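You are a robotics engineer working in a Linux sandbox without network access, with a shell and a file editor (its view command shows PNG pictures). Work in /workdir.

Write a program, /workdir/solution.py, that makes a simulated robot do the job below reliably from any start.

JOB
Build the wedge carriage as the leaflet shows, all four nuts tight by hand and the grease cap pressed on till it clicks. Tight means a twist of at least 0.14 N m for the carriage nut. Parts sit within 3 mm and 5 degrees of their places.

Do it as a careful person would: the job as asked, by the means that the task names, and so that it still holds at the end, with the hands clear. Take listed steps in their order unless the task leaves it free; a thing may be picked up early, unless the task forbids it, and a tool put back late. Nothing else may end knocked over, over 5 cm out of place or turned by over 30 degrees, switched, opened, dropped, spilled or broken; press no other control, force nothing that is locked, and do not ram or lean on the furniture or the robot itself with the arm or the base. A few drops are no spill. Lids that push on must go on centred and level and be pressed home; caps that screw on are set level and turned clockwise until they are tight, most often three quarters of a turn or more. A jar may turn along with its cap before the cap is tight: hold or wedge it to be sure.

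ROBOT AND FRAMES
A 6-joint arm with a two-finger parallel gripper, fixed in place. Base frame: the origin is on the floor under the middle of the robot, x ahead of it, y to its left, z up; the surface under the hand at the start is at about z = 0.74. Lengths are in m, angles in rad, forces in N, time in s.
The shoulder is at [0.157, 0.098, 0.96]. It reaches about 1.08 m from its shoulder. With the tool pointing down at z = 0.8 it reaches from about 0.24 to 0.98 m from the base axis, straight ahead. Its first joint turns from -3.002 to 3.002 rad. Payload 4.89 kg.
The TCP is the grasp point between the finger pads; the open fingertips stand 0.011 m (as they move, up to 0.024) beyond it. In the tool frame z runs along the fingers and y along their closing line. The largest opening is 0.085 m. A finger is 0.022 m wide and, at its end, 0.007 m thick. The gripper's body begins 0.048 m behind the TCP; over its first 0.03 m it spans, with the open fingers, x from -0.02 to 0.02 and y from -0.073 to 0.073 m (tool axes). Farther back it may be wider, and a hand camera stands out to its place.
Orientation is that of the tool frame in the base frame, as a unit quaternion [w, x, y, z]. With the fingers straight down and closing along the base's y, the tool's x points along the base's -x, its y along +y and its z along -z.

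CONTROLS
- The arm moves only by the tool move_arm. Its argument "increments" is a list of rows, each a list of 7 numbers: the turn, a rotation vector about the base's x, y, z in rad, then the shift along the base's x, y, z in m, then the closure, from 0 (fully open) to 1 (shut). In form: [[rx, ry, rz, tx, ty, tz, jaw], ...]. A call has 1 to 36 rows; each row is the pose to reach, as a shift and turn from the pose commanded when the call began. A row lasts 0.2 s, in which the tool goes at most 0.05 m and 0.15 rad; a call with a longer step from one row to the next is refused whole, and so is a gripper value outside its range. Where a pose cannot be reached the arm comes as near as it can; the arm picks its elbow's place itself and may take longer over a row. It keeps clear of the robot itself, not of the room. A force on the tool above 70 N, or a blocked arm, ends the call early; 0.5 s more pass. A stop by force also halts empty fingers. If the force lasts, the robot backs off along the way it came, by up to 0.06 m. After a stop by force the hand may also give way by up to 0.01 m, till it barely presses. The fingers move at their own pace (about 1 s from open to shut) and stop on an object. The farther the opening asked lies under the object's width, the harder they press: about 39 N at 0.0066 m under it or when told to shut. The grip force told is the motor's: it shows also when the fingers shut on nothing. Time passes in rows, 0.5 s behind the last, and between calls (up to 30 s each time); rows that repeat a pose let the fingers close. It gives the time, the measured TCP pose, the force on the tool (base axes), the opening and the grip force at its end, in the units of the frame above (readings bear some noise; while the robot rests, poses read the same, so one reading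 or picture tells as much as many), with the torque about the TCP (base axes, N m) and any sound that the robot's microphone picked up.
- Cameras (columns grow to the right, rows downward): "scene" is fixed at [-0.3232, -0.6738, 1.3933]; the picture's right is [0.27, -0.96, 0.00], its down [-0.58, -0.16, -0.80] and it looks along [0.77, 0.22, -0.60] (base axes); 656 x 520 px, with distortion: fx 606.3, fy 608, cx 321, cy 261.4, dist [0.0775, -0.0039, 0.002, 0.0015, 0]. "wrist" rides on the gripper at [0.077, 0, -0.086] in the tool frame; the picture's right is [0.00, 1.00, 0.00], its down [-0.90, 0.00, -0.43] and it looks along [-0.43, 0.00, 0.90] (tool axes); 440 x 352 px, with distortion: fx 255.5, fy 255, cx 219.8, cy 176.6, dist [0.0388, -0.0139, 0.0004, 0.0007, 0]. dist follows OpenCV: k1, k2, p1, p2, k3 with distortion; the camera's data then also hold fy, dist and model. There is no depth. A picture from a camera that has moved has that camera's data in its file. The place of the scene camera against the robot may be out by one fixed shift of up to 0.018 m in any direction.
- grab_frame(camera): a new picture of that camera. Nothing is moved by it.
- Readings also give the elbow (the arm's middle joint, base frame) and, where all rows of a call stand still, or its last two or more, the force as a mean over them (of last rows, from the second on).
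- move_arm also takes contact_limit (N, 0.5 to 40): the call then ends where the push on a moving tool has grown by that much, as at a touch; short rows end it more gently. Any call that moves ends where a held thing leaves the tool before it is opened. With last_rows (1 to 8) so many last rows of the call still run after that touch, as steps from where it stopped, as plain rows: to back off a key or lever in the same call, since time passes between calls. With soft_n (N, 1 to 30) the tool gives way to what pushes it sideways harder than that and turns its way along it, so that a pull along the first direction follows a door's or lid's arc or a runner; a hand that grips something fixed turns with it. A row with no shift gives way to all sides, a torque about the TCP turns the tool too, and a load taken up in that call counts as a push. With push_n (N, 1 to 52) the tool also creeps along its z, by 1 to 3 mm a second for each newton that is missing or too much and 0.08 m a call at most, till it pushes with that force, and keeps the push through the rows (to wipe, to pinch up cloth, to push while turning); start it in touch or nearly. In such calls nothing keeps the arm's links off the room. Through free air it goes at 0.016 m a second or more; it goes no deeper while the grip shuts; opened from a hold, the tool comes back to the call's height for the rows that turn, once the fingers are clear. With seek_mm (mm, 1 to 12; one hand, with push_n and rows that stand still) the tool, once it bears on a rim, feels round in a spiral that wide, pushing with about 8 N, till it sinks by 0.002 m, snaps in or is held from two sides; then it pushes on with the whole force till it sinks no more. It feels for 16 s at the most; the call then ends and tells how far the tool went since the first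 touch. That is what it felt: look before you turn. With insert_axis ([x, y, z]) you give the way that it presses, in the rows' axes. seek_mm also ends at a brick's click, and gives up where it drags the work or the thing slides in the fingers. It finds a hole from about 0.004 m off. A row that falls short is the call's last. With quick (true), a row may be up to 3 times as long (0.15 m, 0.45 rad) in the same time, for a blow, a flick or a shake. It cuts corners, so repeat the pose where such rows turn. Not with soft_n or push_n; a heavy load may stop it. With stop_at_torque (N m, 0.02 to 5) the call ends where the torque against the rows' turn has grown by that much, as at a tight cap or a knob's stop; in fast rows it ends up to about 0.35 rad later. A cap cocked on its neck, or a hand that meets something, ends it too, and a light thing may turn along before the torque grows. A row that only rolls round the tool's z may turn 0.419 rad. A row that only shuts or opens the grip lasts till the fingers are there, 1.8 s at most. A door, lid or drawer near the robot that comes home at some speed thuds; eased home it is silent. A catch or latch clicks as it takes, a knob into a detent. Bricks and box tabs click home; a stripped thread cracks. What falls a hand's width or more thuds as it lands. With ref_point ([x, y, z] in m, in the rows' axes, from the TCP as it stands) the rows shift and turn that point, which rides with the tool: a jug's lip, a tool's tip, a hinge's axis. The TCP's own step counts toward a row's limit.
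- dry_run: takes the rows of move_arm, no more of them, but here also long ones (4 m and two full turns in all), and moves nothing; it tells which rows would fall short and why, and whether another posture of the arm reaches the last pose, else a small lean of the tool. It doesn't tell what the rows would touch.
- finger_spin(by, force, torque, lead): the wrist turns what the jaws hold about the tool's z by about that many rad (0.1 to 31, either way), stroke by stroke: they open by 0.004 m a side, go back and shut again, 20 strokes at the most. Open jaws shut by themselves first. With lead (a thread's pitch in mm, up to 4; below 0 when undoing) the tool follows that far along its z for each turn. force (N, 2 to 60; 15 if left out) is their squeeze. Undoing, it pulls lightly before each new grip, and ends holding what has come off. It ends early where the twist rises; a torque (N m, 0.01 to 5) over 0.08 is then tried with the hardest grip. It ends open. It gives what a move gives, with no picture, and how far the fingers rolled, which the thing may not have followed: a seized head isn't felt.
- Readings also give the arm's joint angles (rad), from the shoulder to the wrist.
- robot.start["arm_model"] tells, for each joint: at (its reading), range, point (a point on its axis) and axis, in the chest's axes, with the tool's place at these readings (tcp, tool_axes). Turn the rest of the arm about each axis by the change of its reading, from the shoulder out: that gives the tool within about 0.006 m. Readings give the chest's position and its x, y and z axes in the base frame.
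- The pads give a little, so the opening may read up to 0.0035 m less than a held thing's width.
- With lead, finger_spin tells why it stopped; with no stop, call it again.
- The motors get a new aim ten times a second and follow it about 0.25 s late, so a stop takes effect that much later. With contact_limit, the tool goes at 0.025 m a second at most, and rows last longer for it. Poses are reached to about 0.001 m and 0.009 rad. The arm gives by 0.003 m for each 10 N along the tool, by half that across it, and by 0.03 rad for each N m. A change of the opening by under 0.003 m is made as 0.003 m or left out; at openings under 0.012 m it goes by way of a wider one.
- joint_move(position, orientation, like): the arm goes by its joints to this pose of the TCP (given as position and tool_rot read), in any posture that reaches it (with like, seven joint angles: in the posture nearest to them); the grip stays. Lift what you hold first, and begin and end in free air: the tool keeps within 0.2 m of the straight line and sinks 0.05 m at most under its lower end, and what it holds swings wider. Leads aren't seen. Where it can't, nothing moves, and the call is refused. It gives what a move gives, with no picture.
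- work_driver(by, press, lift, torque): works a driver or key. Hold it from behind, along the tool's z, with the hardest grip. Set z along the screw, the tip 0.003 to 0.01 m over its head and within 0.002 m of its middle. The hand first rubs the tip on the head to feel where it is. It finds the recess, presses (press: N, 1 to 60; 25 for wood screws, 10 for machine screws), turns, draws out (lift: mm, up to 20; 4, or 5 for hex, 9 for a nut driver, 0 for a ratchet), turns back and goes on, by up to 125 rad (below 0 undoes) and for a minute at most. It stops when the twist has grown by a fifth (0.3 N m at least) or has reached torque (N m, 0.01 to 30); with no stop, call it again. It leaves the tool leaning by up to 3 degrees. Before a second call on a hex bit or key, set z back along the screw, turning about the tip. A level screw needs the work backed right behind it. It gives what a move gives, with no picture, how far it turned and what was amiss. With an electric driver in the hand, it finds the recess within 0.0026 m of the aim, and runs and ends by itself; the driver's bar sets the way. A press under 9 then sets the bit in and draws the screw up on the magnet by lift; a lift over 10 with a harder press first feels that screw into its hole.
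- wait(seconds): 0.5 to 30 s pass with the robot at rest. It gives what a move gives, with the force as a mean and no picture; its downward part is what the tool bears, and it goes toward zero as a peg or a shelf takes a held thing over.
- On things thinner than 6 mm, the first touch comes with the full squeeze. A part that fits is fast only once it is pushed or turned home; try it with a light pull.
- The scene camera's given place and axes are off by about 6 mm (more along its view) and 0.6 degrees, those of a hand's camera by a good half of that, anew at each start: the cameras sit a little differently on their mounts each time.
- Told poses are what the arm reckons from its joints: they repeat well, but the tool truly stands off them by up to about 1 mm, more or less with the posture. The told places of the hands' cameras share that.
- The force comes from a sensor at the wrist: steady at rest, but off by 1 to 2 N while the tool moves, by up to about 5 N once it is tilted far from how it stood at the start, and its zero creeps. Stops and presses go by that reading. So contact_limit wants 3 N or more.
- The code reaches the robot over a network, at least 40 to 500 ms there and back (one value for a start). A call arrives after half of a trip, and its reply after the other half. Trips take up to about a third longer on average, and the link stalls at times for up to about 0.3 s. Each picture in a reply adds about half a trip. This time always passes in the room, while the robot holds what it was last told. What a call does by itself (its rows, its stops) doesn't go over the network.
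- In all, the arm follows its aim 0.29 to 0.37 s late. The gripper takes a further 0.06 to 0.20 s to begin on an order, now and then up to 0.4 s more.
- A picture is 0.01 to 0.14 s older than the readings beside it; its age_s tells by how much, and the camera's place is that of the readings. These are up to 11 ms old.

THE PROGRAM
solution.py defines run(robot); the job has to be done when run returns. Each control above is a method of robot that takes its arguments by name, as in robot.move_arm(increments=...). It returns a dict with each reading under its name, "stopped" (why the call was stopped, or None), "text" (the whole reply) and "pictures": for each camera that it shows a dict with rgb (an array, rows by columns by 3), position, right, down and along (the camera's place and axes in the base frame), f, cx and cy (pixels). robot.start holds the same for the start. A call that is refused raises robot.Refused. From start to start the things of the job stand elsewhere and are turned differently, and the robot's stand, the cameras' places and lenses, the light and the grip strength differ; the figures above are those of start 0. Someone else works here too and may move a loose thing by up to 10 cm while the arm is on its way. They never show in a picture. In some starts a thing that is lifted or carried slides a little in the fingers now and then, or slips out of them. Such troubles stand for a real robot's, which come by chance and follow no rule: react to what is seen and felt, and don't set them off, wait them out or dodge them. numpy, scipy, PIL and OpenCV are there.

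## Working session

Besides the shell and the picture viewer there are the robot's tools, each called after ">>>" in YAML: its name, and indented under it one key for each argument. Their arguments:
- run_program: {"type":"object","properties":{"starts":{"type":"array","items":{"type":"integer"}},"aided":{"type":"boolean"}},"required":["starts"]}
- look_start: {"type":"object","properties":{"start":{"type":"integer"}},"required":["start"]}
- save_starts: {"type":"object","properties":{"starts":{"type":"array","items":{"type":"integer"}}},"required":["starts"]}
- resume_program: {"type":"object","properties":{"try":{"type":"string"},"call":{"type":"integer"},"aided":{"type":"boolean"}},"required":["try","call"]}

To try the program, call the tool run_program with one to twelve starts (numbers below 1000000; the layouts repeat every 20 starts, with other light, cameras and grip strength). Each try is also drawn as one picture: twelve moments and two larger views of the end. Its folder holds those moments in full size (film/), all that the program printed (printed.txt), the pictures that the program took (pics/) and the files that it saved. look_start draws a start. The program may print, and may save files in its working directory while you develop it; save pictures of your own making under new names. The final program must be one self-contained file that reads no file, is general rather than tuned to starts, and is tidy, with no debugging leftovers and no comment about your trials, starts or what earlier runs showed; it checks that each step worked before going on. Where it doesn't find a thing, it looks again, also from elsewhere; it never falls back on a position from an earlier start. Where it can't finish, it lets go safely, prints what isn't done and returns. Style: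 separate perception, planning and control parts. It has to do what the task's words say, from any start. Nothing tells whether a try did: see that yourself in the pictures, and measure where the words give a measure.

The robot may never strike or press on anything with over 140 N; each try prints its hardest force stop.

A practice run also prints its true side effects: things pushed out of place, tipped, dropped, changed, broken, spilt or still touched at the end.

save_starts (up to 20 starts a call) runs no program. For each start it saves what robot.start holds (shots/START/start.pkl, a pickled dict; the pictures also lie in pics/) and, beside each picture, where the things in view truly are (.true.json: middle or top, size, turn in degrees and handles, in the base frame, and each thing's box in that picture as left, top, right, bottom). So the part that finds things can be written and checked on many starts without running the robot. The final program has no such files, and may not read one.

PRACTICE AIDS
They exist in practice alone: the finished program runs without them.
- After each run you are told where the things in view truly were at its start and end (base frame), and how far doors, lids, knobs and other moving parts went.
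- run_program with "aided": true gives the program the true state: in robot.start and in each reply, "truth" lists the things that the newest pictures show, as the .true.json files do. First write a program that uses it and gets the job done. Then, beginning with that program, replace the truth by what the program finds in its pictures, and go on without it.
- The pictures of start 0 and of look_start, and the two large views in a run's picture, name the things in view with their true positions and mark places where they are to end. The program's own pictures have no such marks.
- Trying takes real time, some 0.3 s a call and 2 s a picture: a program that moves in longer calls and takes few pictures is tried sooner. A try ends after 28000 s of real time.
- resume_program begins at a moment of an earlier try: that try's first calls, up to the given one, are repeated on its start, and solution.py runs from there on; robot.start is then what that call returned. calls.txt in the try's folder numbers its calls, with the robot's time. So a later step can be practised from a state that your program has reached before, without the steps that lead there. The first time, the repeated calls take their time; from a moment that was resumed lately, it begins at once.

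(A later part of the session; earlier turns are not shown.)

```bash
cd /workdir && ls && wc -l src/*.py && cat build.sh && cat src/a_parts.py
```

```text
__pycache__
build.sh
dev.py
exp.py
final.py
k.py
main.py
meas.py
mont.py
n.sh
off.py
pics
res.py
resume.txt
runs
shots
solution.py
src
src_v1
start0
tmp
truth.pkl
x1.py
x2.py
  364 src/a_parts.py
  428 src/b_see.py
  220 src/c_find.py
  358 src/d_plan.py
   98 src/e_arm.py
  409 src/f_job.py
   60 src/z_dev.py
 1937 total
#!/bin/bash
cd /workdir; cat src/[a-z]_*.py > main.py
cat src/[a-y]_*.py | grep -v '#dev$' > final.py
if [ "$1" = dev ]; then cp main.py solution.py; fi
if [ "$1" = final ]; then cp final.py solution.py; fi
python -m pyflakes final.py 2>/dev/null; python -c "import main, final"
"""Builds the wedge carriage: pads, dowels, shims, spacers, keepers, washers, nuts, bush, cap.

Sections: geometry, the parts, perception, planning, control, the job.
Lengths are in m and angles in rad. A pose is a 4 x 4 matrix; a part's frame has its origin in
the middle of its underside, z along its axis and x along its length.
"""
import copy
import functools
import itertools
from dataclasses import dataclass

import cv2
import numpy as np
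from scipy import ndimage
from scipy.spatial.transform import Rotation

MM = 0.001
DEG = np.pi / 180
UP = np.array([0.0, 0.0, 1.0])
SIDES = (-1, 1)


# ======================================================================================
# Geometry
# ======================================================================================

def turn(vector):
    return Rotation.from_rotvec(vector).as_matrix()


def turn_of(axes):
    return Rotation.from_matrix(axes).as_rotvec()


def make_pose(place=(0, 0, 0), axes=None):
    pose = np.eye(4)
    pose[:3, 3] = place
    if axes is not None:
        pose[:3, :3] = axes
    return pose


def flat_pose(x, y, z, yaw=0.0):
    return make_pose((x, y, z), turn(yaw * UP))


def shifted(pose, by):
    return make_pose(pose[:3, 3] + by, pose[:3, :3])


def carry(pose, points):
    """Points given in a pose's frame, in the frame around it."""
    return np.asarray(points) @ pose[:3, :3].T + pose[:3, 3]


def inverse(pose):
    return make_pose(-pose[:3, 3] @ pose[:3, :3], pose[:3, :3].T)


def difference(pose, other):
    """The shift and the turn that lead from the other pose to this one."""
    return np.r_[(pose - other)[:3, 3], turn_of(pose[:3, :3] @ other[:3, :3].T)]


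def heading(yaw):
    return np.array([np.cos(yaw), np.sin(yaw), 0.0])


def bearing(vector):
    return float(np.arctan2(vector[1], vector[0]))


def wrap(angle, period=2 * np.pi):
    return (angle + period / 2) % period - period / 2


def apart(a, b):
    """The distance of two points, seen from above."""
    return float(np.hypot(a[0] - b[0], a[1] - b[1]))


def ring(radius, z, x=0.0, y=0.0, corners=32):
    angles = np.arange(corners) * 2 * np.pi / corners
    return np.c_[x + radius * np.cos(angles), y + radius * np.sin(angles), np.full(corners, z)]


def drum(radius, low, high, corners=32):
    return np.vstack([ring(radius, z, corners=corners) for z in (low, high)])


def block(length, width, low, high, x=0.0, y=0.0):
    return np.array([(x + i * length / 2, y + j * width / 2, z)
                     for z in (low, high) for i, j in ((-1, -1), (1, -1), (1, 1), (-1, 1))])


@dataclass
class Solid:
    """A box or a cylinder about the origin of its pose."""
    pose: np.ndarray
    half: np.ndarray
    round: bool = False

    def at(self, pose):
        return Solid(pose @ self.pose, self.half, self.round)

    @property
    def corners(self):
        x, y, z = self.half
        return carry(self.pose, drum(x, -z, z, 16) if self.round else block(2 * x, 2 * y, -z, z))

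    def distances(self, points):
        """How far points are from it; below zero inside."""
        local = abs((np.asarray(points) - self.pose[:3, 3]) @ self.pose[:3, :3])
        if self.round:
            local[..., 0] = np.hypot(local[..., 0], local[..., 1])
            local[..., 1] = -1
        beyond = local - self.half
        return np.linalg.norm(np.maximum(beyond, 0), axis=-1) + np.minimum(beyond.max(-1), 0)


class Obstacles:
    def __init__(self, solids):
        self.solids = solids
        self.low, self.high = (np.array([bound(solid.corners, 0) for solid in solids]) for bound in (np.min, np.max))

    def least(self, points, radii=0.0, above=-np.inf):
        """How near spheres come to the solids that reach above some height; 0.03 at the most."""
        low, high = (points.T - radii).min(1) - 0.03, (points.T + radii).max(1) + 0.03
        near = (self.low < high).all(1) & (self.high > low).all(1) & (self.high[:, 2] > above)
        return min([0.03] + [(self.solids[index].distances(points) - radii).min() for index in np.flatnonzero(near)])

    def gap(self, points, radii=0.0):
        """The same for the solids that reach up to the spheres."""
        return self.least(points, radii, (points[:, 2] - radii).min() - 0.5 * MM)

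    def lowered(self, thing):
        """A thing moved straight up or down till it rests on the solids."""
        skin, by = thing.skin, 8 * MM
        for _ in range(12):
            by -= max(self.least(skin + by * UP), 0)
        return thing.at(make_pose(by * UP))


def box(length, width, low, high, x=0.0, y=0.0):
    return Solid(make_pose((x, y, (low + high) / 2)), np.array([length, width, high - low]) / 2)


def post(radius, low, high, x=0.0, y=0.0):
    return Solid(make_pose((x, y, (low + high) / 2)), np.array([radius, radius, (high - low) / 2]), True)


# ======================================================================================
# The parts
# ======================================================================================

# A pixel's tone is (warmth, redness, lightness), all against the wood's. A cue tells which
# way the tone changes from beside a face onto it.
COLD, GOLD, RED = (-1.0, 0.0, 0.0), (1.0, 0.0, 0.0), (0.0, 1.0, 0.0)
LIGHT, DARK, ANY = (0.0, 0.0, 1.0), (0.0, 0.0, -0.6), (0.0, 0.0, 0.0)


@dataclass
class Face:
    """A convex piece whose outline shows in a picture. A mark lies flat on another piece."""
    corners: np.ndarray
    cue: tuple
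    mark: bool = False


@dataclass(eq=False)
class Kind:
    """A kind of thing. Upright steel mirrors the wood in its sides, so only its top is a face."""
    name: str
    colour: str
    body: list
    faces: list
    period: float = 0.0     # the turn about z after which it looks the same; 0 if round
    width: float = 0.0      # across the fingers
    tips: tuple = ()        # how far over its underside the fingertips hold it, the best first
    straddle: float = 0.0   # the opening with which the fingertips press on its top
    toppled: tuple = ()     # the tilts at which it can rest other than upright
    sides: list = None      # its faces when it rests so
    steady: float = 0.0     # the tilt from which it still settles upright

    def corners(self):
        return np.vstack([solid.corners for solid in self.body])

    @property
    def height(self):
        return self.corners[:, 2].max()

    @property
    def is_bar(self):
        return self.body[0].half[0] > 0.04

    @property
    def reversible(self):
        return np.pi not in self.toppled


def holes(xs, y, z, radius, cue=DARK):
    return [Face(ring(radius, z, x, y), cue, mark=True) for x in xs]


def with_ends(corners):
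    """A prism's outline, and those of its two ends."""
    return [Face(corners, ANY), *[Face(end, ANY, mark=True) for end in np.split(corners, 2)]]


BENCH_Z = 0.74
PLATE_TOP, STUD_TOP = 16 * MM, 59 * MM
STUD_X, STUD_Y, POCKET_X = 108 * MM, 48 * MM, 72 * MM
STUDS = [(i * STUD_X, j * STUD_Y) for i in (-1, 1) for j in (-1, 1)]
BORE, NIPPLE = (0.0, 100 * MM), (36 * MM, 100 * MM)
KEEPER_HOLES_Y = 8 * MM
BOARD_TOP, RACK_TOP = 14 * MM, 22 * MM
PEGS = [(-47.5 * MM, y * MM) for y in (-84, -28, 28, 84)]
RACKS = [(60.5 * MM, 0.0), (114.5 * MM, 0.0)]

PLATE = Kind(
    "carriage plate", "blue",
    [box(0.25, 0.15, 0, PLATE_TOP), box(0.096, 0.08, 0, PLATE_TOP, 0, 0.085),
     post(6 * MM, 0, 28 * MM, *NIPPLE), *[post(5 * MM, 0, STUD_TOP, *at) for at in STUDS]],
    [Face(block(0.25, 0.15, 0, PLATE_TOP), COLD), Face(block(0.096, 0.08, 0, PLATE_TOP, 0, 0.085), COLD),
     *holes([BORE[0]], BORE[1], PLATE_TOP, 14.15 * MM), *holes([-STUD_X, STUD_X], 0, PLATE_TOP, 5.1 * MM)],
    period=2 * np.pi)
BOARD = Kind(
    "board", "wood",
    [box(0.275, 0.23, 0, BOARD_TOP), *[box(0.1, 0.007, 0, RACK_TOP, 0.0875, y) for y in (-0.024, 0.024)],
     *[post(0.005, 0, 0.03, *at) for at in PEGS], *[post(0.008, 0, RACK_TOP, *at) for at in PEGS]],
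    [Face(block(0.275, 0.23, BOARD_TOP, BOARD_TOP), ANY)], period=2 * np.pi)
SLOPE = make_pose((0, 0, 0.005), turn((60 * DEG, 0, 0)))
LEAFLET = Kind(
    "leaflet", "grey",
    [box(0.43, 0.31, -0.06, 0.004, 0, 0.15).at(SLOPE), box(0.43, 0.12, 0, 0.2, 0, 0.18)],
    [Face(carry(SLOPE, block(0.42, 0.297, 0, 0, 0, 0.1485)), COLD)], period=2 * np.pi)

PAD = Kind(
    "wear pad", "white", [box(0.11, 0.03, 0, 12.5 * MM)],
    [Face(block(0.11, 0.03, 0, 12.3 * MM), LIGHT)],
    period=np.pi, width=0.03, tips=(6.5 * MM,), steady=55 * DEG)
DOWEL = Kind(
    "dowel pin", "grey", [post(5 * MM, 0, 28 * MM)],
    [Face(ring(4.7 * MM, 27.8 * MM), COLD)],
    width=0.01, tips=(13 * MM,), toppled=(90 * DEG,), sides=with_ends(drum(5 * MM, 0, 27.8 * MM)), steady=5 * DEG)
SHIM = Kind(
    "brass shim", "gold", [box(0.14, 0.026, 0, 1.5 * MM)],
    [Face(block(0.14, 0.026, 0.5 * MM, 1.5 * MM), ANY), *holes([-STUD_Y, 0, STUD_Y], 0, 1.5 * MM, 5.5 * MM, ANY)],
    period=np.pi, width=0.026, tips=(-3 * MM,), straddle=0.025, steady=55 * DEG)
SPACER = Kind(
    "spacer bar", "grey", [box(0.14, 0.026, 0, 18 * MM)],
    [Face(block(0.14, 0.026, 17.8 * MM, 17.8 * MM), COLD), *holes([-STUD_Y, 0, STUD_Y], 0, 17.6 * MM, 5.35 * MM)],
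    period=np.pi, width=0.026, tips=(7.5 * MM,), steady=45 * DEG,
    sides=[*with_ends(block(0.14, 0.026, 0, 17.8 * MM)), *holes([-STUD_Y, 0, STUD_Y], 0, 17.6 * MM, 5.35 * MM),
           *holes([-STUD_Y, 0, STUD_Y], 0, 0, 5.35 * MM)])
KEEPER = Kind(
    "keeper bar", "red", [box(0.14, 0.042, 0, 0.01)],
    [Face(block(0.14, 0.042, 0, 0.01), RED), *holes([-STUD_Y, STUD_Y], KEEPER_HOLES_Y, 9.8 * MM, 5.5 * MM)],
    period=2 * np.pi, width=0.042, tips=(2 * MM,), steady=55 * DEG)
WASHER = Kind(
    "washer", "grey", [post(12.5 * MM, 0, 4 * MM)],
    [Face(drum(12.4 * MM, 0.5 * MM, 4 * MM), COLD)],
    width=0.025, tips=(-2 * MM, 0.7 * MM), straddle=0.015, steady=55 * DEG,
    sides=[Face(drum(12.4 * MM, 0, 4 * MM), ANY), *holes([0], 0, 4 * MM, 5.4 * MM), *holes([0], 0, 0, 5.4 * MM)])
NUT = Kind(
    "nut", "grey", [post(9.3 * MM, 0, 0.01)],
    [Face(ring(9.85 * MM, 0.01, corners=6), COLD), *holes([0], 0, 0.01, 5.25 * MM)],
    period=np.pi / 3, width=0.017, tips=(2.5 * MM,), toppled=(90 * DEG,), steady=40 * DEG,
    sides=[*with_ends(drum(9.8 * MM, 0, 0.01, 6)), *holes([0], 0, 0.01, 5.25 * MM), *holes([0], 0, 0, 5.25 * MM)])
BUSH = Kind(
    "flanged bush", "gold", [post(18 * MM, 15 * MM, 23 * MM), post(14 * MM, 0, 15 * MM)],
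    [Face(ring(17.8 * MM, 22.7 * MM), ANY), *holes([0], 0, 22.7 * MM, 10.1 * MM)],
    width=0.036, tips=(13 * MM,), straddle=0.021, toppled=(75 * DEG, np.pi), steady=25 * DEG,
    sides=[Face(drum(18 * MM, 15 * MM, 23 * MM), ANY), Face(drum(14 * MM, 0, 15 * MM), ANY),
           *holes([0], 0, 23 * MM, 10.1 * MM, ANY), *holes([0], 0, 0, 10.1 * MM, ANY)])
CAP = Kind(
    "grease cap", "gold", [post(6.5 * MM, 0, 13 * MM)],
    [Face(drum(6.5 * MM, 0, 12.7 * MM), GOLD)],
    width=0.013, tips=(4 * MM,), toppled=(90 * DEG, np.pi), steady=20 * DEG,
    sides=[Face(drum(6.5 * MM, 0, 12.7 * MM), GOLD), *holes([0], 0, 0, 3.5 * MM)])


@dataclass(eq=False)
class Thing:
    kind: Kind
    pose: np.ndarray
    worth: float = 1.0      # how much it looks like its kind

    @property
    def middle(self):
        return carry(self.pose, (0, 0, self.kind.height / 2))

    @property
    def tilt(self):
        return float(np.arccos(np.clip(self.pose[2, 2], -1, 1)))

    @property
    def upright(self):
        return self.tilt < 3 * DEG

    @property
    def solids(self):
        return [solid.at(self.pose) for solid in self.kind.body]

    @property
    def corners(self):
        return carry(self.pose, self.kind.corners)

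    def at(self, pose):
        return Thing(self.kind, pose @ self.pose, self.worth)

    def righted(self, up=UP):
        """The same part with its z up, if its two ends are alike."""
        flip = make_pose(self.kind.height * UP, turn((0, np.pi, 0)))
        return Thing(self.kind, self.pose @ flip, self.worth) if self.kind.reversible and self.pose[:3, 2] @ up < 0 else self

    @property
    def skin(self):
        """Points on it, close enough to each other to tell what it would touch."""
        corners = self.corners
        if not self.kind.is_bar:
            return corners[::2]
        lines = [corners[[i, j]] for i, j in ((0, 1), (3, 2), (4, 5), (7, 6))]
        return np.vstack([np.linspace(*line, 21) for line in lines + [(lines[0] + lines[1]) / 2]])

    @property
    def faces(self):
        return self.kind.faces if self.upright or not self.kind.sides else self.kind.sides


def resting(kind, tilt):
    """A part's pose when it rests with this tilt on the level z = 0, its middle over the origin."""
    axes = turn((0, tilt, 0)) @ turn(UP * (30 * DEG if tilt and kind is NUT else 0))
    corners = (kind.sides[0].corners if tilt and kind is NUT else kind.corners) @ axes.T
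    return make_pose((-axes[0, 2] * kind.height / 2, 0, -corners[:, 2].min()), axes)


@dataclass(eq=False)
class Slot:
    """A part's place on the plate. Heights are those of the part's underside over the bench."""
    kind: Kind
    pose: np.ndarray
    mouth: float            # the height at which it begins to go in or on
    short: float = 0.0      # the last bit, which it is dropped, pressed or screwed

    @property
    def seat(self):
        return self.pose[2, 3]


SLOTS = [
    *[Slot(PAD, flat_pose(side * POCKET_X, 0, 11 * MM, np.pi / 2), PLATE_TOP) for side in SIDES],
    *[Slot(DOWEL, flat_pose(side * STUD_X, 0, 3.6 * MM), PLATE_TOP, 4.5 * MM) for side in SIDES],
    *[Slot(SHIM, flat_pose(side * STUD_X, 0, PLATE_TOP, np.pi / 2), STUD_TOP, 12 * MM) for side in SIDES],
    *[Slot(SPACER, flat_pose(side * STUD_X, 0, 17.5 * MM, np.pi / 2), STUD_TOP) for side in SIDES],
    *[Slot(KEEPER, flat_pose(side * (STUD_X - KEEPER_HOLES_Y), 0, 35.5 * MM, -side * np.pi / 2), STUD_TOP)
      for side in SIDES],
    *[Slot(WASHER, flat_pose(*at, 45.5 * MM), STUD_TOP, 4 * MM) for at in STUDS],
    *[Slot(NUT, flat_pose(*at, 50.2 * MM), STUD_TOP, 8 * MM) for at in STUDS],
    Slot(BUSH, flat_pose(*BORE, 0.5 * MM), PLATE_TOP, 9.2 * MM),
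    Slot(CAP, flat_pose(*NIPPLE, 19.4 * MM), 28 * MM, 1.8 * MM)]
PUSH_FITS = (DOWEL, BUSH, CAP)
THIN = (SHIM, WASHER)
```

```bash
cd /workdir && cat src/b_see.py
```

```text
# ======================================================================================
# Perception
# ======================================================================================

def finger_reach(opening):
    """How far the fingertips stand beyond the TCP at this opening."""
    link = 57 * MM
    return 24.3 * MM - link + np.sqrt(link ** 2 - (opening / 2 - 5.3 * MM) ** 2)


def finger_hulls(opening):
    """Convex pieces, in the tool's frame, that hold the fingers and their links."""
    tip, half = finger_reach(opening), opening / 2
    pieces = [[(12, half - 0.6 * MM, tip + MM), (12, half + 9 * MM, tip + MM),
               (14, half + 17 * MM, tip - 16 * MM), (14, half + 20 * MM, tip - 40 * MM),
               (12, half - 0.6 * MM, tip - 40 * MM)],
              [(20, half - 2 * MM, tip - 42 * MM), (20, half + 26 * MM, tip - 30 * MM),
               (20, 78 * MM, -45 * MM), (20, 78 * MM, -70 * MM), (20, min(half, 22 * MM) - 2 * MM, -70 * MM)]]
    hulls = [np.array([(sign * x * MM, side * y, z) for x, y, z in piece for sign in (-1, 1)])
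             for piece in pieces for side in (-1, 1)]
    return hulls + [block(0.04, 0.06, -0.05, -0.06)]


class Picture:
    """A picture of the wrist camera, with the camera's pose and the pixels' tones."""

    def __init__(self, shot, tool, mount, opening):
        self.rgb = shot["rgb"].astype(np.float32)
        self.focal = np.array([shot["f"], shot.get("fy", shot["f"])])
        self.middle = np.array([shot["cx"], shot["cy"]])
        self.dist = np.array(shot.get("dist", np.zeros(5)), float)
        self.tool = tool
        self.pose = tool @ mount
        self.free = np.zeros(self.rgb.shape[:2], np.uint8)
        self.free[3:-3, 3:-3] = 1
        self.free = self.without([carry(tool, hull) for hull in finger_hulls(opening)]).free
        self.tone = self._tones(opening)

    @property
    def place(self):
        return self.pose[:3, 3]

    def _tones(self, opening):
        """Tones against the wood's, which is told from the floor's by the fingers' grey."""
        logs = np.log(cv2.GaussianBlur(self.rgb, (0, 0), 0.7) + 4)
        tone = np.dstack([logs[..., 0] - logs[..., 2], logs[..., 0] - logs[..., 1], logs.mean(2)])
        pads = [(0.011, side * (opening / 2 + 3 * MM), finger_reach(opening) - back)
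                for side in (-1, 1) for back in np.linspace(0.008, 0.032, 12)]
        grey = np.median(sample(tone, self.project(carry(self.tool, pads))), axis=0)
        seen = tone[::3, ::3][self.free[::3, ::3] > 0]
        over = seen - grey
        woody = seen[(abs(over[:, 0] - 0.5) < 0.19) & (abs(over[:, 1] - 0.2) < 0.11) & (over[:, 2] > -0.7)]
        if len(woody) < 0.03 * len(seen):
            return tone - (grey + (0.47, 0.18, 0.27)).astype(np.float32)
        return tone - np.median(woody, axis=0)

    def project(self, points, pose=None):
        """Pixels of points; those far outside the view land outside the picture."""
        pose = self.pose if pose is None else pose
        local = (np.asarray(points) - pose[:3, 3]) @ pose[:3, :3]
        depth = np.maximum(local[..., 2], np.hypot(local[..., 0], local[..., 1]) / 1.6 + 1e-9)
        x, y = local[..., 0] / depth, local[..., 1] / depth
        k1, k2, p1, p2, k3 = self.dist
        r2 = x * x + y * y
        gain = 1 + r2 * (k1 + r2 * (k2 + r2 * k3))
        return np.stack([x * gain + 2 * p1 * x * y + p2 * (r2 + 2 * x * x),
                         y * gain + p1 * (r2 + 2 * y * y) + 2 * p2 * x * y], -1) * self.focal + self.middle

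    def shows(self, pixels):
        return sample(self.free, pixels, cv2.INTER_NEAREST) > 0

    def covered(self, hulls, margin=2):
        """The pixels that these convex pieces cover."""
        mask = np.zeros_like(self.free)
        for hull in hulls:
            outline = cv2.convexHull(np.round(self.project(hull)).astype(np.int32))
            cv2.fillConvexPoly(mask, outline, 1)
            cv2.polylines(mask, [outline], True, 1, max(2 * margin, 1))
        return mask > 0

    def without(self, hulls):
        """The same picture with what lies behind these convex pieces left out."""
        other = copy.copy(self)
        other.free = self.free * ~self.covered(hulls)
        return other

    def from_tool(self):
        """The same picture with the tool's frame as the world: for what the hand holds."""
        other = copy.copy(self)
        other.pose, other.tool = inverse(self.tool) @ self.pose, np.eye(4)
        return other


def sample(image, pixels, how=cv2.INTER_LINEAR):
    """The image's values at pixels given as an array of shape (n, 2) or (n, m, 2)."""
    grid = np.asarray(pixels, np.float32)
    values = cv2.remap(image, grid if grid.ndim == 3 else grid[None], None, how)
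    return values if grid.ndim == 3 else values[0]


# ---- fitting a part's edges -----------------------------------------------------------

def outline_points(faces, pose, picture, spacing=2.5):
    """Points along the edges that show: (in the part's frame, pixels, outward normals, face)."""
    outlines = []
    for face in faces:
        pixels = picture.project(carry(pose, face.corners)).astype(np.float32)
        order = cv2.convexHull(pixels, returnPoints=False).ravel()
        outlines.append((face.corners[order], pixels[order]))
    eye = carry(inverse(pose), picture.place)
    found = []
    for index, (face, (corners, pixels)) in enumerate(zip(faces, outlines)):
        if face.mark and (eye[2] - corners[0, 2]) * (1 if corners[0, 2] > 0 else -1) < 0:
            continue
        steps = np.roll(pixels, -1, 0) - pixels
        lengths = np.linalg.norm(steps, axis=1) + 1e-6
        ends = np.cumsum(lengths)
        count = int(np.clip(ends[-1] / spacing, 12, 260))
        along = (np.arange(count) + 0.5) * ends[-1] / count
        side = np.searchsorted(ends, along)
        share = 1 - (ends[side] - along) / lengths[side]
        points = corners[side] + share[:, None] * (np.roll(corners, -1, 0) - corners)[side]
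        at = picture.project(carry(pose, points))
        normals = steps[side][:, ::-1] * (1, -1) / lengths[side, None]
        keep = np.ones(count, bool)
        for other, (_, cover) in zip(faces, outlines):
            if other is not face and not other.mark and not face.mark:
                keep &= [cv2.pointPolygonTest(cover, tuple(p), True) < -1 for p in at.tolist()]
        found.append((points[keep], at[keep], normals[keep], np.full(keep.sum(), index)))
    return [np.concatenate(column) for column in zip(*found)]


@dataclass
class Edges:
    """Where a picture has edges near a part's outline."""
    points: np.ndarray
    pixels: np.ndarray
    normals: np.ndarray
    face: np.ndarray
    tried: np.ndarray       # the face of each point that was in view
    total: int

    def errors(self, picture, pose, camera=None):
        return ((picture.project(carry(pose, self.points), camera) - self.pixels) * self.normals).sum(1)


def find_edges(faces, pose, picture, reach):
    """For each outline point, the clearest edge of the right kind within reach pixels of it."""
    points, pixels, normals, face = outline_points(faces, pose, picture)
    total = len(points)
    inside = picture.shows(pixels - normals) & picture.shows(pixels + normals) if total else []
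    points, pixels, normals, face = points[inside], pixels[inside], normals[inside], face[inside]
    if not len(points):
        return Edges(points, pixels, normals, face, face, total)
    offsets = np.arange(-reach - 1.5, reach + 1.51, 0.25)
    line = pixels[:, None] + offsets[None, :, None] * normals[:, None]
    sideways = normals[:, None, ::-1] * (1, -1)
    colour = sum(sample(picture.rgb, line + k * sideways, cv2.INTER_CUBIC) for k in (-1, 0, 1)) / 3
    tone = sum(sample(picture.tone, line + k * sideways) for k in (-0.7, 0.7)) / 2
    strength = np.linalg.norm(colour[:, 8:-2] - colour[:, 2:-8], axis=2)
    cues = np.array([f.cue for f in faces])[face]
    suits = (((tone[:, :-10] - tone[:, 10:]) * cues[:, None]).sum(2) > 0.06) | ~cues.any(1)[:, None]
    offsets = offsets[5:-5]
    before, here, after = strength[:, :-2], strength[:, 1:-1], strength[:, 2:]
    peaks = (here >= before) & (here > after) & (here > 6) & suits[:, 1:-1]
    worth = peaks * here * np.exp(-0.5 * (offsets[1:-1] / reach) ** 2)
    best, rows = worth.argmax(1), np.arange(len(points))
    a, b, c = before[rows, best], here[rows, best], after[rows, best]
    offset = offsets[1:-1][best] + 0.125 * (a - c) / np.minimum(a - 2 * b + c, -1e-6)
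    hit = worth[rows, best] > 0
    return Edges(points[hit], (pixels + offset[:, None] * normals)[hit], normals[hit], face[hit], face, total)


def nudged(pose, change, pivot=(0, 0, 0)):
    """A pose shifted by change[:3] and turned by change[3:] about a point of its own."""
    centre = carry(pose, pivot)
    axes = turn(change[3:])
    return make_pose(centre + change[:3] + axes @ (pose[:3, 3] - centre), axes @ pose[:3, :3])


def robust_solve(errors, count, softness):
    """Gauss-Newton over unknowns scaled to their expected size; far-off errors count little."""
    x = np.zeros(count)
    for _ in range(4):
        now = errors(x)
        slope = np.column_stack([(errors(x + 1e-3 * step) - now) / 1e-3 for step in np.eye(count)])
        weight = 1 / (1 + (now / softness) ** 2)
        x -= np.linalg.solve(slope.T @ (slope * weight[:, None]) + np.eye(count), slope.T @ (weight * now) + x)
    return x


@dataclass
class Fit:
    pose: np.ndarray
    match: float        # the share of the outline in view that lies on edges
    worst: float        # the same for the face that does worst
    seen: float         # the share of the outline that is in view
    points: int         # how many points of it are

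    @property
    def worth(self):
        return (0.7 * self.match + 0.3 * self.worst) * min(1.0, 0.4 + self.seen, 0.5 + self.points / 70)


def fit_shape(faces, pose, pictures, spread, reaches=(6, 3, 1.5, 1.5)):
    """Moves a pose till the outline lies on the edges; spread says how free its six axes are."""
    spread = np.asarray(spread, float)
    free = np.diag(spread)[:, spread > 0]
    pivot = faces[0].corners.mean(0)
    start, change = pose, np.zeros(free.shape[1])
    for reach in reaches:
        edges = [find_edges(faces, pose, picture, reach) for picture in pictures]

        def errors(x):
            tried = nudged(start, free @ (change + x), pivot)
            return np.concatenate([e.errors(p, tried) for e, p in zip(edges, pictures)] + [change + x])

        change = change + robust_solve(errors, len(change), max(0.35, reach / 4))
        pose = nudged(start, free @ change, pivot)
    good = np.concatenate([e.face[abs(e.errors(p, pose)) < 0.9] for e, p in zip(edges, pictures)])
    tried = np.concatenate([e.tried for e in edges])
    shares = [np.sum(good == k) / np.sum(tried == k) for k in set(tried) if np.sum(tried == k) >= 8]
    return Fit(pose, len(good) / max(len(tried), 1), min(shares, default=0.0),
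               len(tried) / max(sum(e.total for e in edges), 1), len(tried))


def fit_mount(plate, pictures):
    """The camera's true pose on the hand, and the plate's, from pictures of the plate."""
    mount = inverse(pictures[0].tool) @ pictures[0].pose
    spread = np.array([0.01, 0.01, 0.004, 0, 0, 0.05, 0.01, 0.01, 0.01, 0.02, 0.02, 0.02])
    for reach in (8, 5, 3, 1.5, 1.5):
        edges = [find_edges(PLATE.faces, plate, picture, reach) for picture in pictures]

        def errors(x):
            there, camera = nudged(plate, (x * spread)[:6]), nudged(mount, (x * spread)[6:])
            return np.concatenate([e.errors(p, there, p.tool @ camera) for e, p in zip(edges, pictures)])

        change = robust_solve(errors, 12, max(0.35, reach / 3)) * spread
        plate, mount = nudged(plate, change[:6]), nudged(mount, change[6:])
        for picture in pictures:
            picture.pose = picture.tool @ mount
    good = sum(np.sum(abs(e.errors(p, plate)) < 0.9) for e, p in zip(edges, pictures))
    return mount, plate, good / sum(len(e.tried) for e in edges)


# ---- maps of the bench ----------------------------------------------------------------

def ramp(value, low, high):
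    return np.clip((value - low) / (high - low), 0, 1)


def colours(tone):
    """How much each pixel is of each colour, from 0 to 1."""
    warmth, redness, lightness = tone[..., 0], tone[..., 1], tone[..., 2]
    lit = ramp(lightness, -1.5, -1.0)
    red = ramp(redness, 0.25, 0.45)
    return {"blue": ramp(-warmth, 0.5, 0.62),
            "grey": ramp(-warmth, 0.14, 0.34) * lit,
            "white": ramp(-warmth, 0.2, 0.34) * ramp(lightness, 0.1, 0.4),
            "red": red,
            "gold": ramp(warmth, 0.16, 0.36) * (1 - red) * lit,
            "wood": ramp(-abs(warmth), -0.22, -0.13) * (1 - red) * lit,
            "dark": ramp(-lightness, 0.6, 1.2)}


class TopView:
    """Pictures laid over each other on one level, so that what lies on that level is sharp."""

    def __init__(self, pictures, centre, half, z, cell):
        self.z, self.cell = z, cell
        self.corner, self.size = np.asarray(centre[:2]) - half, int(2 * half / cell)
        total = {name: np.zeros((self.size, self.size), np.float32) for name in colours(np.zeros(3))}
        weights = np.zeros((self.size, self.size), np.float32)
        for picture in pictures:
            reach = 1.5 * (picture.place[2] - z)
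            low, high = (np.clip((picture.place[:2] + side * reach - self.corner) / cell, 0, self.size).astype(int)
                         for side in SIDES)
            if (high - low).min() < 2:
                continue
            area = np.s_[low[1]:high[1], low[0]:high[0]]
            points = self.place_of(*np.mgrid[area])
            pixels, distance = picture.project(points), np.linalg.norm(points - picture.place, axis=2)
            weight = picture.shows(pixels) * (0.3 / distance) ** 4
            weights[area] += weight
            for name, value in colours(sample(picture.tone, pixels)).items():
                total[name][area] += weight * value
        self.maps = {name: np.float16(value / (weights + 1e-12)) for name, value in total.items()}

    def place_of(self, row, column):
        return np.stack([self.corner[0] + column * self.cell, self.corner[1] + row * self.cell, self.z + 0.0 * row], -1)

    def places(self, every=1):
        return self.place_of(*np.mgrid[:self.size:every, :self.size:every])

    def footprint(self, hulls, yaw):
        """For a square of cells about their origin, how far each is from these convex pieces."""
        half = int((max(np.hypot(*h[:, :2].T).max() for h in hulls) + 0.014) / self.cell) + 1
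        outside = np.ones((2 * half + 1, 2 * half + 1), np.uint8)
        for hull in hulls:
            cells = carry(flat_pose(0, 0, 0, yaw), hull)[:, :2] / self.cell + half
            cv2.fillConvexPoly(outside, cv2.convexHull(np.round(cells * 16).astype(np.int32)), 0, shift=4)
        return ndimage.distance_transform_edt(outside) * self.cell

    def mean(self, colour, mask, against=None):
        """Round each cell, how much of a mask is of this colour, less that of another mask."""
        kernel = mask / mask.sum() - (0 if against is None else against / against.sum())
        return cv2.filter2D(np.float32(self.maps[colour]), -1, np.float32(kernel), borderType=cv2.BORDER_CONSTANT)

    def peaks(self, scores_for, yaws, least, distance, most):
        """(score, place, yaw) where the best of several yaws' scores peaks, best first and no two close."""
        best, best_yaw = np.zeros((2, self.size, self.size), np.float32)
        for yaw in yaws:
            scores = scores_for(yaw)
            best_yaw[scores > best] = yaw
            np.maximum(best, scores, out=best)
        found = []
        while best.max() > least and len(found) < most:
            row, column = np.unravel_index(best.argmax(), best.shape)
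            found.append((float(best[row, column]), self.place_of(row, column), float(best_yaw[row, column])))
            cv2.circle(best, (int(column), int(row)), int(distance / self.cell), 0, -1)
        return found

    def contrast(self, hulls, colour, yaw):
        """Round each cell, how much more a footprint is of this colour than what surrounds it."""
        away = self.footprint(hulls, yaw)
        return self.mean(colour, away == 0, (away > 0.003) & (away < 0.011))


# ---- parts that lie anyhow ------------------------------------------------------------

def strangeness(picture, things):
    """How little each pixel looks like the bench or a known thing that is there, from 0 to 1."""
    def oddness(change):
        return np.maximum(ramp(np.hypot(change[..., 0], 1.5 * change[..., 1]), 0.12, 0.28),
                          ramp(change[..., 2], 0.3, 0.55))

    strange, hidden = oddness(picture.tone), picture.free == 0
    slabs = [solid for thing in things for solid in thing.solids if not solid.round and thing.kind is not LEAFLET]
    for slab in sorted(slabs, key=lambda slab: -slab.corners[:, 2].max()):
        own, near = picture.covered([slab.corners], 0) & ~hidden, picture.covered([slab.corners])
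        if own.any():
            strange[near] = np.minimum(strange[near], oddness(picture.tone[near] - np.median(picture.tone[own], 0)))
            hidden |= own
    motley = [solid.corners for thing in things for solid in thing.solids if solid.round or thing.kind is LEAFLET]
    motley += [carry(thing.pose, face.corners) for thing in things for face in thing.faces if face.mark]
    return strange * ~picture.covered(motley, 1)


def attitudes(kind):
    """Axes that come near every way in which a part can lie, in groups that are hard to tell apart."""
    if kind.is_bar:
        return [[turn(yaw * UP) @ turn((0, pitch, 0)) @ turn((roll, 0, 0))
                 for yaw in np.arange(0, 180, 5) * DEG for pitch in np.arange(-32, 33, 8) * DEG]
                for roll in np.arange(-60, 91, 30) * DEG]
    return [[turn(yaw * UP) @ turn((0, tilt, 0)) @ turn(spin * DEG * UP)]
            for tilt in np.linspace(0, np.pi, 9)[:5 if kind.reversible else 9]
            for yaw in np.linspace(0, 2 * np.pi, int(14 * np.sin(tilt)) + 1, endpoint=False)
            for spin in ((0, 30) if kind is NUT else (0,))]


@functools.lru_cache(maxsize=None)
def probes(kind):
    """Points about a part's middle, in it and round it, with weights that tell the two apart."""
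    reach = abs(kind.corners - (0, 0, kind.height / 2)).max(0)
    spread = np.random.default_rng(0).uniform(-1, 1, (20000, 3)) * (reach + 7 * MM)
    depth = np.min([solid.distances(spread + (0, 0, kind.height / 2)) for solid in kind.body], 0)
    inner, outer = spread[depth < -0.5 * MM][:80], spread[(depth > 4 * MM) & (depth < 7 * MM)][:80]
    return np.vstack([inner, outer]), np.r_[np.full(len(inner), 1 / len(inner)), np.full(len(outer), -0.7 / len(outer))]


class Cloud:
    """For cells over the bench, how far the pictures agree that a stray part of some kind is there."""

    def __init__(self, kind, pictures, layout, centre, half, cell):
        self.kind, self.cell = kind, cell
        self.corner = np.r_[np.asarray(centre[:2]) - half, BENCH_Z - 2 * cell]
        size = int(2 * half / cell)
        cells = np.mgrid[:int(0.085 / cell), :size, :size].reshape(3, -1, size)
        points = np.float32(self.corner + cell * np.moveaxis(cells[::-1], 0, -1))
        total, count = np.zeros((2, *points.shape[:2]), np.float32)
        for picture in pictures:
            likeness = strangeness(picture, layout.things()) * np.maximum(colours(picture.tone)[kind.colour], 0.5)
            pixels = picture.project(points)
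            shown = picture.shows(pixels)
            total += shown * sample(np.float32(likeness), pixels)
            count += shown
        values = (total / np.maximum(count, 2)) ** 2
        for solid in layout.solids():
            near = ((points > solid.corners.min(0)) & (points < solid.corners.max(0))).all(-1)
            values[near] *= solid.distances(points[near]) > -MM
        self.values = values.reshape(-1, size, size)

    def _steps(self, offsets):
        size = self.values.shape[1]
        return np.round(np.asarray(offsets) / self.cell).astype(int) @ (1, size, size * size)

    def scores(self, middles, axes):
        """How well a part with these axes fills the cloud about each of these points."""
        points, weights = probes(self.kind)
        index = self._steps(middles - self.corner)[:, None] + self._steps(points @ axes.T)
        return self.values.take(index, mode="clip") @ weights

    def seeds(self, most):
        """The places where it is densest, no two on the same part."""
        core, around = round(8 * MM / self.cell), round((2 * self.kind.width + 0.03) / self.cell)
        density = ndimage.uniform_filter(self.values, core) - ndimage.uniform_filter(self.values, (core, around, around))
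        flat, found = density.max(0), []
        while flat.max() > 0.04 and len(found) < most:
            row, column = np.unravel_index(flat.argmax(), flat.shape)
            found.append(self.corner + self.cell * np.array([column, row, density[:, row, column].argmax()]))
            cv2.circle(flat, (int(column), int(row)), int((0.045 if self.kind.is_bar else 0.018) / self.cell), 0, -1)
        return found

    def guesses(self, seed):
        """For each group of attitudes the part that best fills the cloud at a seed; the likest of them."""
        steps = np.arange(-66, 67, 6) if self.kind.is_bar else (-6, -3, 0, 3, 6)
        across = (-4, 0, 4) if self.kind.is_bar else steps
        offsets = np.array(list(itertools.product(steps, across, across))) * MM
        found = []
        for group in attitudes(self.kind):
            scores = np.array([self.scores(seed + offsets @ axes.T, axes) for axes in group])
            which, where = np.unravel_index(scores.argmax(), scores.shape)
            place = seed + group[which] @ (offsets[where] - self.kind.height / 2 * UP)
            found.append(Thing(self.kind, make_pose(place, group[which]), float(scores.max())))
        best = sorted(found, key=lambda thing: -thing.worth)[:10]
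        return best + [thing for thing in found if thing.upright and thing not in best]
```

```bash
cd /workdir && cat src/c_find.py
```

```text
# ---- finding things -------------------------------------------------------------------

class Layout:
    """What is known of the bench."""

    def __init__(self):
        self.plate = self.board = self.leaflet = None
        self.loose = []
        self.lost = {}          # for each kind, where a part of it went missing
        self.filled = []
        self.bench = None       # a top view that tells where the bench is

    @property
    def fitted(self):
        return [Thing(slot.kind, self.plate.pose @ slot.pose) for slot in self.filled]

    @property
    def fixtures(self):
        return [thing for thing in (self.plate, self.board, self.leaflet) if thing] + self.fitted

    def things(self, without=None):
        return [thing for thing in self.fixtures + self.loose if thing is not without]

    def solids(self, without=None):
        return [box(4, 4, BENCH_Z - 0.2, BENCH_Z)] + [solid for thing in self.things(without) for solid in thing.solids]

    def wanted(self, kind):
        return sum(slot.kind is kind and slot not in self.filled for slot in SLOTS)

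    def bears(self, places, level):
        """Whether a part can rest on this level at these places."""
        points = np.concatenate([places[..., :2], np.full_like(places[..., :1], BENCH_Z + 5 * MM)], -1)

        def over(thing, margin):
            if thing is None:
                return np.zeros(points.shape[:-1], bool)
            return np.min([solid.distances(points) for solid in thing.solids[:2]], 0) < margin

        if level == RACK_TOP:
            return over(self.board, 0) | (self.board is None)
        if level == BOARD_TOP:
            return over(self.board, 0.002)
        return ~(over(self.board, -0.004) | over(self.plate, -0.004) | over(self.leaflet, 0.003))


def overlaps(thing, others):
    return any(solid.distances(a.middle) < 1.5 * MM
               for other in others for a, b in ((thing, other), (other, thing)) for solid in b.solids)


def distinct(found, others):
    """The finds that aren't in the place of a better one or of another thing, the likest first."""
    kept = []
    for thing in sorted(found, key=lambda thing: -thing.worth):
        if not overlaps(thing, others + kept):
            kept.append(thing)
    return kept


class Sight:
    """Some pictures of an area of the bench, and what can be found in them."""

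    def __init__(self, pictures, centre, half, cell):
        self.pictures, self.centre, self.half, self.cell = pictures, centre, half, cell
        self._views = {}

    def view(self, height, coarse=1):
        cell = self.cell * coarse
        key = round(height / (4 * cell)), coarse
        if key not in self._views:
            self._views[key] = TopView(self.pictures, self.centre, self.half, BENCH_Z + key[0] * 4 * cell, cell)
        return self._views[key]

    def nearest(self, place, count):
        """The pictures that show a place best."""
        showing = [p for p in self.pictures if p.shows(p.project([place]))[0]]
        return sorted(showing, key=lambda p: np.linalg.norm(p.place - place))[:count]

    def plate(self):
        view, hulls = self.view(PLATE_TOP, 3), [face.corners for face in PLATE.faces[:2]]
        scores = functools.partial(view.contrast, hulls, "blue")
        for _, place, yaw in view.peaks(scores, np.arange(0, 360, 6) * DEG, 0.3, 0.1, 4):
            for picture in self.nearest(place, 3):
                fit = fit_shape(PLATE.faces, flat_pose(*place[:2], BENCH_Z, yaw), [picture],
                                (0.02, 0.02, 0.005, 0.01, 0.01, 0.1), (14, 9, 5, 3, 2))
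                if fit.match > 0.6 and fit.seen > 0.5:
                    return Thing(PLATE, flat_pose(*fit.pose[:2, 3], BENCH_Z, bearing(fit.pose[:, 0])))
        return None

    def leaflet(self):
        """Told by its foot: a strip of paper with wood before it and at both ends."""
        view, yaws = self.view(0, 3), np.arange(0, 360, 4) * DEG
        strips = ([block(0.41, 0.012, 0, 0, 0, 0.01)], [block(0.41, 0.01, 0, 0, 0, -0.009)],
                  [block(0.02, 0.02, 0, 0, x, 0.0) for x in (-0.235, 0.235)])

        def scores(yaw):
            paper, before, ends = [view.footprint(strip, yaw) == 0 for strip in strips]
            return view.mean("white", paper) * view.mean("wood", before) * view.mean("wood", ends)

        fits = [fit_shape(LEAFLET.faces, flat_pose(*place[:2], BENCH_Z, yaw), self.nearest(place, 6),
                          (0.02, 0.02, 0, 0, 0, 0.1), (16, 10, 6, 3, 2))
                for _, place, yaw in view.peaks(scores, yaws, 0.1, 0.03, 5) if self.nearest(place, 1)]
        fits = [fit for fit in fits if fit.match > 0.5]
        return Thing(LEAFLET, max(fits, key=lambda fit: fit.match).pose) if fits else None

    def board(self, shims):
        """Told by a shim on its rack."""
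        poses = [shim.pose @ inverse(flat_pose(*rack, RACK_TOP, yaw))
                 for shim in shims for rack in RACKS for yaw in (-np.pi / 2, np.pi / 2)]
        fits = [fit_shape(BOARD.faces, pose, self.nearest(pose[:3, 3], 6), (0.003, 0.003, 0.001, 0, 0, 0.02),
                          (3, 2, 1.5)) for pose in poses if self.nearest(pose[:3, 3], 1)]
        best = max(fits, key=lambda fit: fit.match, default=None)
        return Thing(BOARD, best.pose) if best and best.match > 0.6 else None

    def parts(self, kind, layout, tilts):
        """Whatever else looks like a part of this kind that rests with one of these tilts, the likest first."""
        others = [thing for thing in layout.things() if (thing.kind, kind) != (BOARD, WASHER)]
        found = []
        for tilt in tilts:
            rest = resting(kind, tilt)
            hulls = [carry(rest, solid.corners) for solid in kind.body]
            lying = abs(rest[2, 2]) < 0.9
            yaws = np.arange(0, 180, 6 if kind.is_bar else 15) * DEG if kind.is_bar or lying else [0.0]
            height = np.vstack(hulls)[:, 2].max() * (0.7 if lying else 1)
            for level in [0.0, BOARD_TOP] + [RACK_TOP] * (kind in (SHIM, WASHER)):
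                view = self.view(level + height, 2 if kind.is_bar else 1)
                allowed = cv2.resize(np.float32(layout.bears(view.places(3), level)), (view.size, view.size))
                peaks = view.peaks(lambda yaw: view.contrast(hulls, kind.colour, yaw) * allowed, yaws, 0.15, kind.width, 16)
                for score, place, yaw in peaks:
                    ground = flat_pose(*place[:2], BENCH_Z + level, yaw)
                    if not overlaps(Thing(kind, ground @ rest), others) and len(self.nearest(place, 2)) == 2:
                        found.append(self._fitted(kind, ground, rest, self.nearest(place, 4), score))
        return distinct(found, others)

    @staticmethod
    def _fitted(kind, ground, rest, pictures, score):
        lying = abs(rest[2, 2]) < 0.9
        two_ways = kind is KEEPER or lying and kind in (BUSH, CAP)
        spread = (0.003, 0.003, 0.0007, 0, 0, 0.2 if kind.period or lying else 0)
        reaches = (6, 3, 1.5, 1.5) if kind.width > 0.025 or lying else (3, 2, 1.5)
        starts = [ground @ flat_pose(0, 0, 0, extra) @ rest
                  for extra in ((0, np.pi) if two_ways else (0, np.pi / 6) if kind is NUT else (0,))]
        fit = max((fit_shape(Thing(kind, rest).faces, start, pictures, spread, reaches) for start in starts),
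                  key=lambda fit: fit.worth)
        off_level = (fit.pose - starts[0])[2, 3]
        worth = (0.8 * fit.worth + 0.2 * score) * np.interp(abs(off_level), (2 * MM, 5 * MM), (1, 0.6))
        return Thing(kind, shifted(fit.pose, -off_level * UP), worth)

    def strays(self, kind, layout, hints=()):
        """Whatever else looks like a part of this kind, however it lies, the likest first."""
        cloud = Cloud(kind, self.pictures, layout, self.centre, self.half, max(2.5 * self.cell, 1.5 * MM))
        ground, others = Obstacles(layout.solids()), layout.things()[2:]
        found = []
        for guesses in [cloud.guesses(seed) for seed in cloud.seeds(10)] + [[hint] for hint in hints]:
            hinted = guesses[0] in hints
            if guesses[0].worth < 0.08 or len(self.nearest(guesses[0].middle, 2)) < 2:
                continue
            if not hinted:
                guesses += [ground.lowered(guess) for guess in guesses]
            if kind is KEEPER:
                guesses += [Thing(kind, guess.pose @ flat_pose(0, 0, 0, np.pi)) for guess in guesses]
            pictures = self.nearest(guesses[0].middle, 4)
            rough = [freely_fitted(guess, pictures, (10, 6, 3) if kind.is_bar else (5, 3)) for guess in guesses]
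            for guess in sorted(rough, key=lambda thing: -thing.worth)[:4]:
                thing = freely_fitted(guess, pictures, (5, 3, 3, 1.5, 1.5))
                filled = cloud.scores(thing.middle[None], thing.pose[:3, :3])[0]
                thing.worth *= np.interp(filled, (0, 0.1 if hinted else 0.25), (0.5, 0.95))
                if not hinted:
                    thing.worth *= np.interp(ground.least(thing.skin) / MM, (-6, -2, 2, 6), (0.6, 1, 1, 0.5))
                if hinted or not overlaps(thing, others):
                    found.append(thing)
        return distinct(found, [])

    def take_stock(self, layout):
        """Enters in the layout what lies on the bench."""
        layout.bench = self.view(0, 3)
        layout.leaflet = self.leaflet() or layout.leaflet
        layout.loose = []
        for kind in (SHIM, KEEPER, PAD, SPACER, WASHER, BUSH, NUT, CAP, DOWEL):
            if layout.wanted(kind):
                found = self.parts(kind, layout, (0.0,) + kind.toppled)
                note("  ", kind.name, " ".join(f"{'' if t.upright else 'L'}{t.worth:.2f}({t.middle[0]:.3f},{t.middle[1]:.3f},{t.middle[2]:.3f})" for t in found[:layout.wanted(kind) + 2]))  #dev
                if kind is SHIM:
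                    layout.board = self.board(found[:2]) or layout.board
                layout.loose += [thing for thing in found[:layout.wanted(kind)] if thing.worth > 0.45]


def plain(faces):
    """The same faces for any background."""
    return [Face(face.corners, ANY, face.mark) for face in faces]


def freely_fitted(guess, pictures, reaches):
    """The part that fits the pictures near a guess; a round one that is nearly upright is taken as upright."""
    kind = guess.kind
    tilt = 0.2 if kind.is_bar or not guess.upright else 0.0
    faces = guess.faces if kind is KEEPER else plain(guess.faces)
    fit = fit_shape(faces, guess.pose, pictures, (0.004, 0.004, 0.006, tilt, tilt, 0.2), reaches)
    thing = Thing(kind, fit.pose, fit.worth).righted()
    if not kind.is_bar and thing.tilt < 8 * DEG:
        thing.pose = flat_pose(*thing.middle - kind.height / 2 * UP, bearing(thing.pose[:, 0]))
    return thing


def held_fit(held, picture, reaches=(4, 2, 1.5, 1.5)):
    """Where a picture shows the part between the fingers. Only a bar shows how it is tilted."""
    picture, kind = picture.from_tool(), held.kind
    if kind.is_bar:
        return fit_shape(plain(kind.faces), held.pose, [picture], (0.004, 0.0004, 0.004, 0.004, 0.06, 0.004), reaches)
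    picture.free = np.ones_like(picture.free)
    return fit_shape(plain(kind.faces), held.pose, [picture], (0.003, 0.0004, 0.0005, 0, 0, 0.1 * (kind is NUT)), reaches)


def image_shift(held, pose, picture):
    """By how many pixels a held part's corners move, on average, if it takes this pose."""
    corners, picture = held.kind.faces[0].corners, picture.from_tool()
    steps = picture.project(carry(pose, corners)) - picture.project(carry(held.pose, corners))
    return np.linalg.norm(steps, axis=1).mean() if held.kind.is_bar else np.linalg.norm(steps.mean(0))
```

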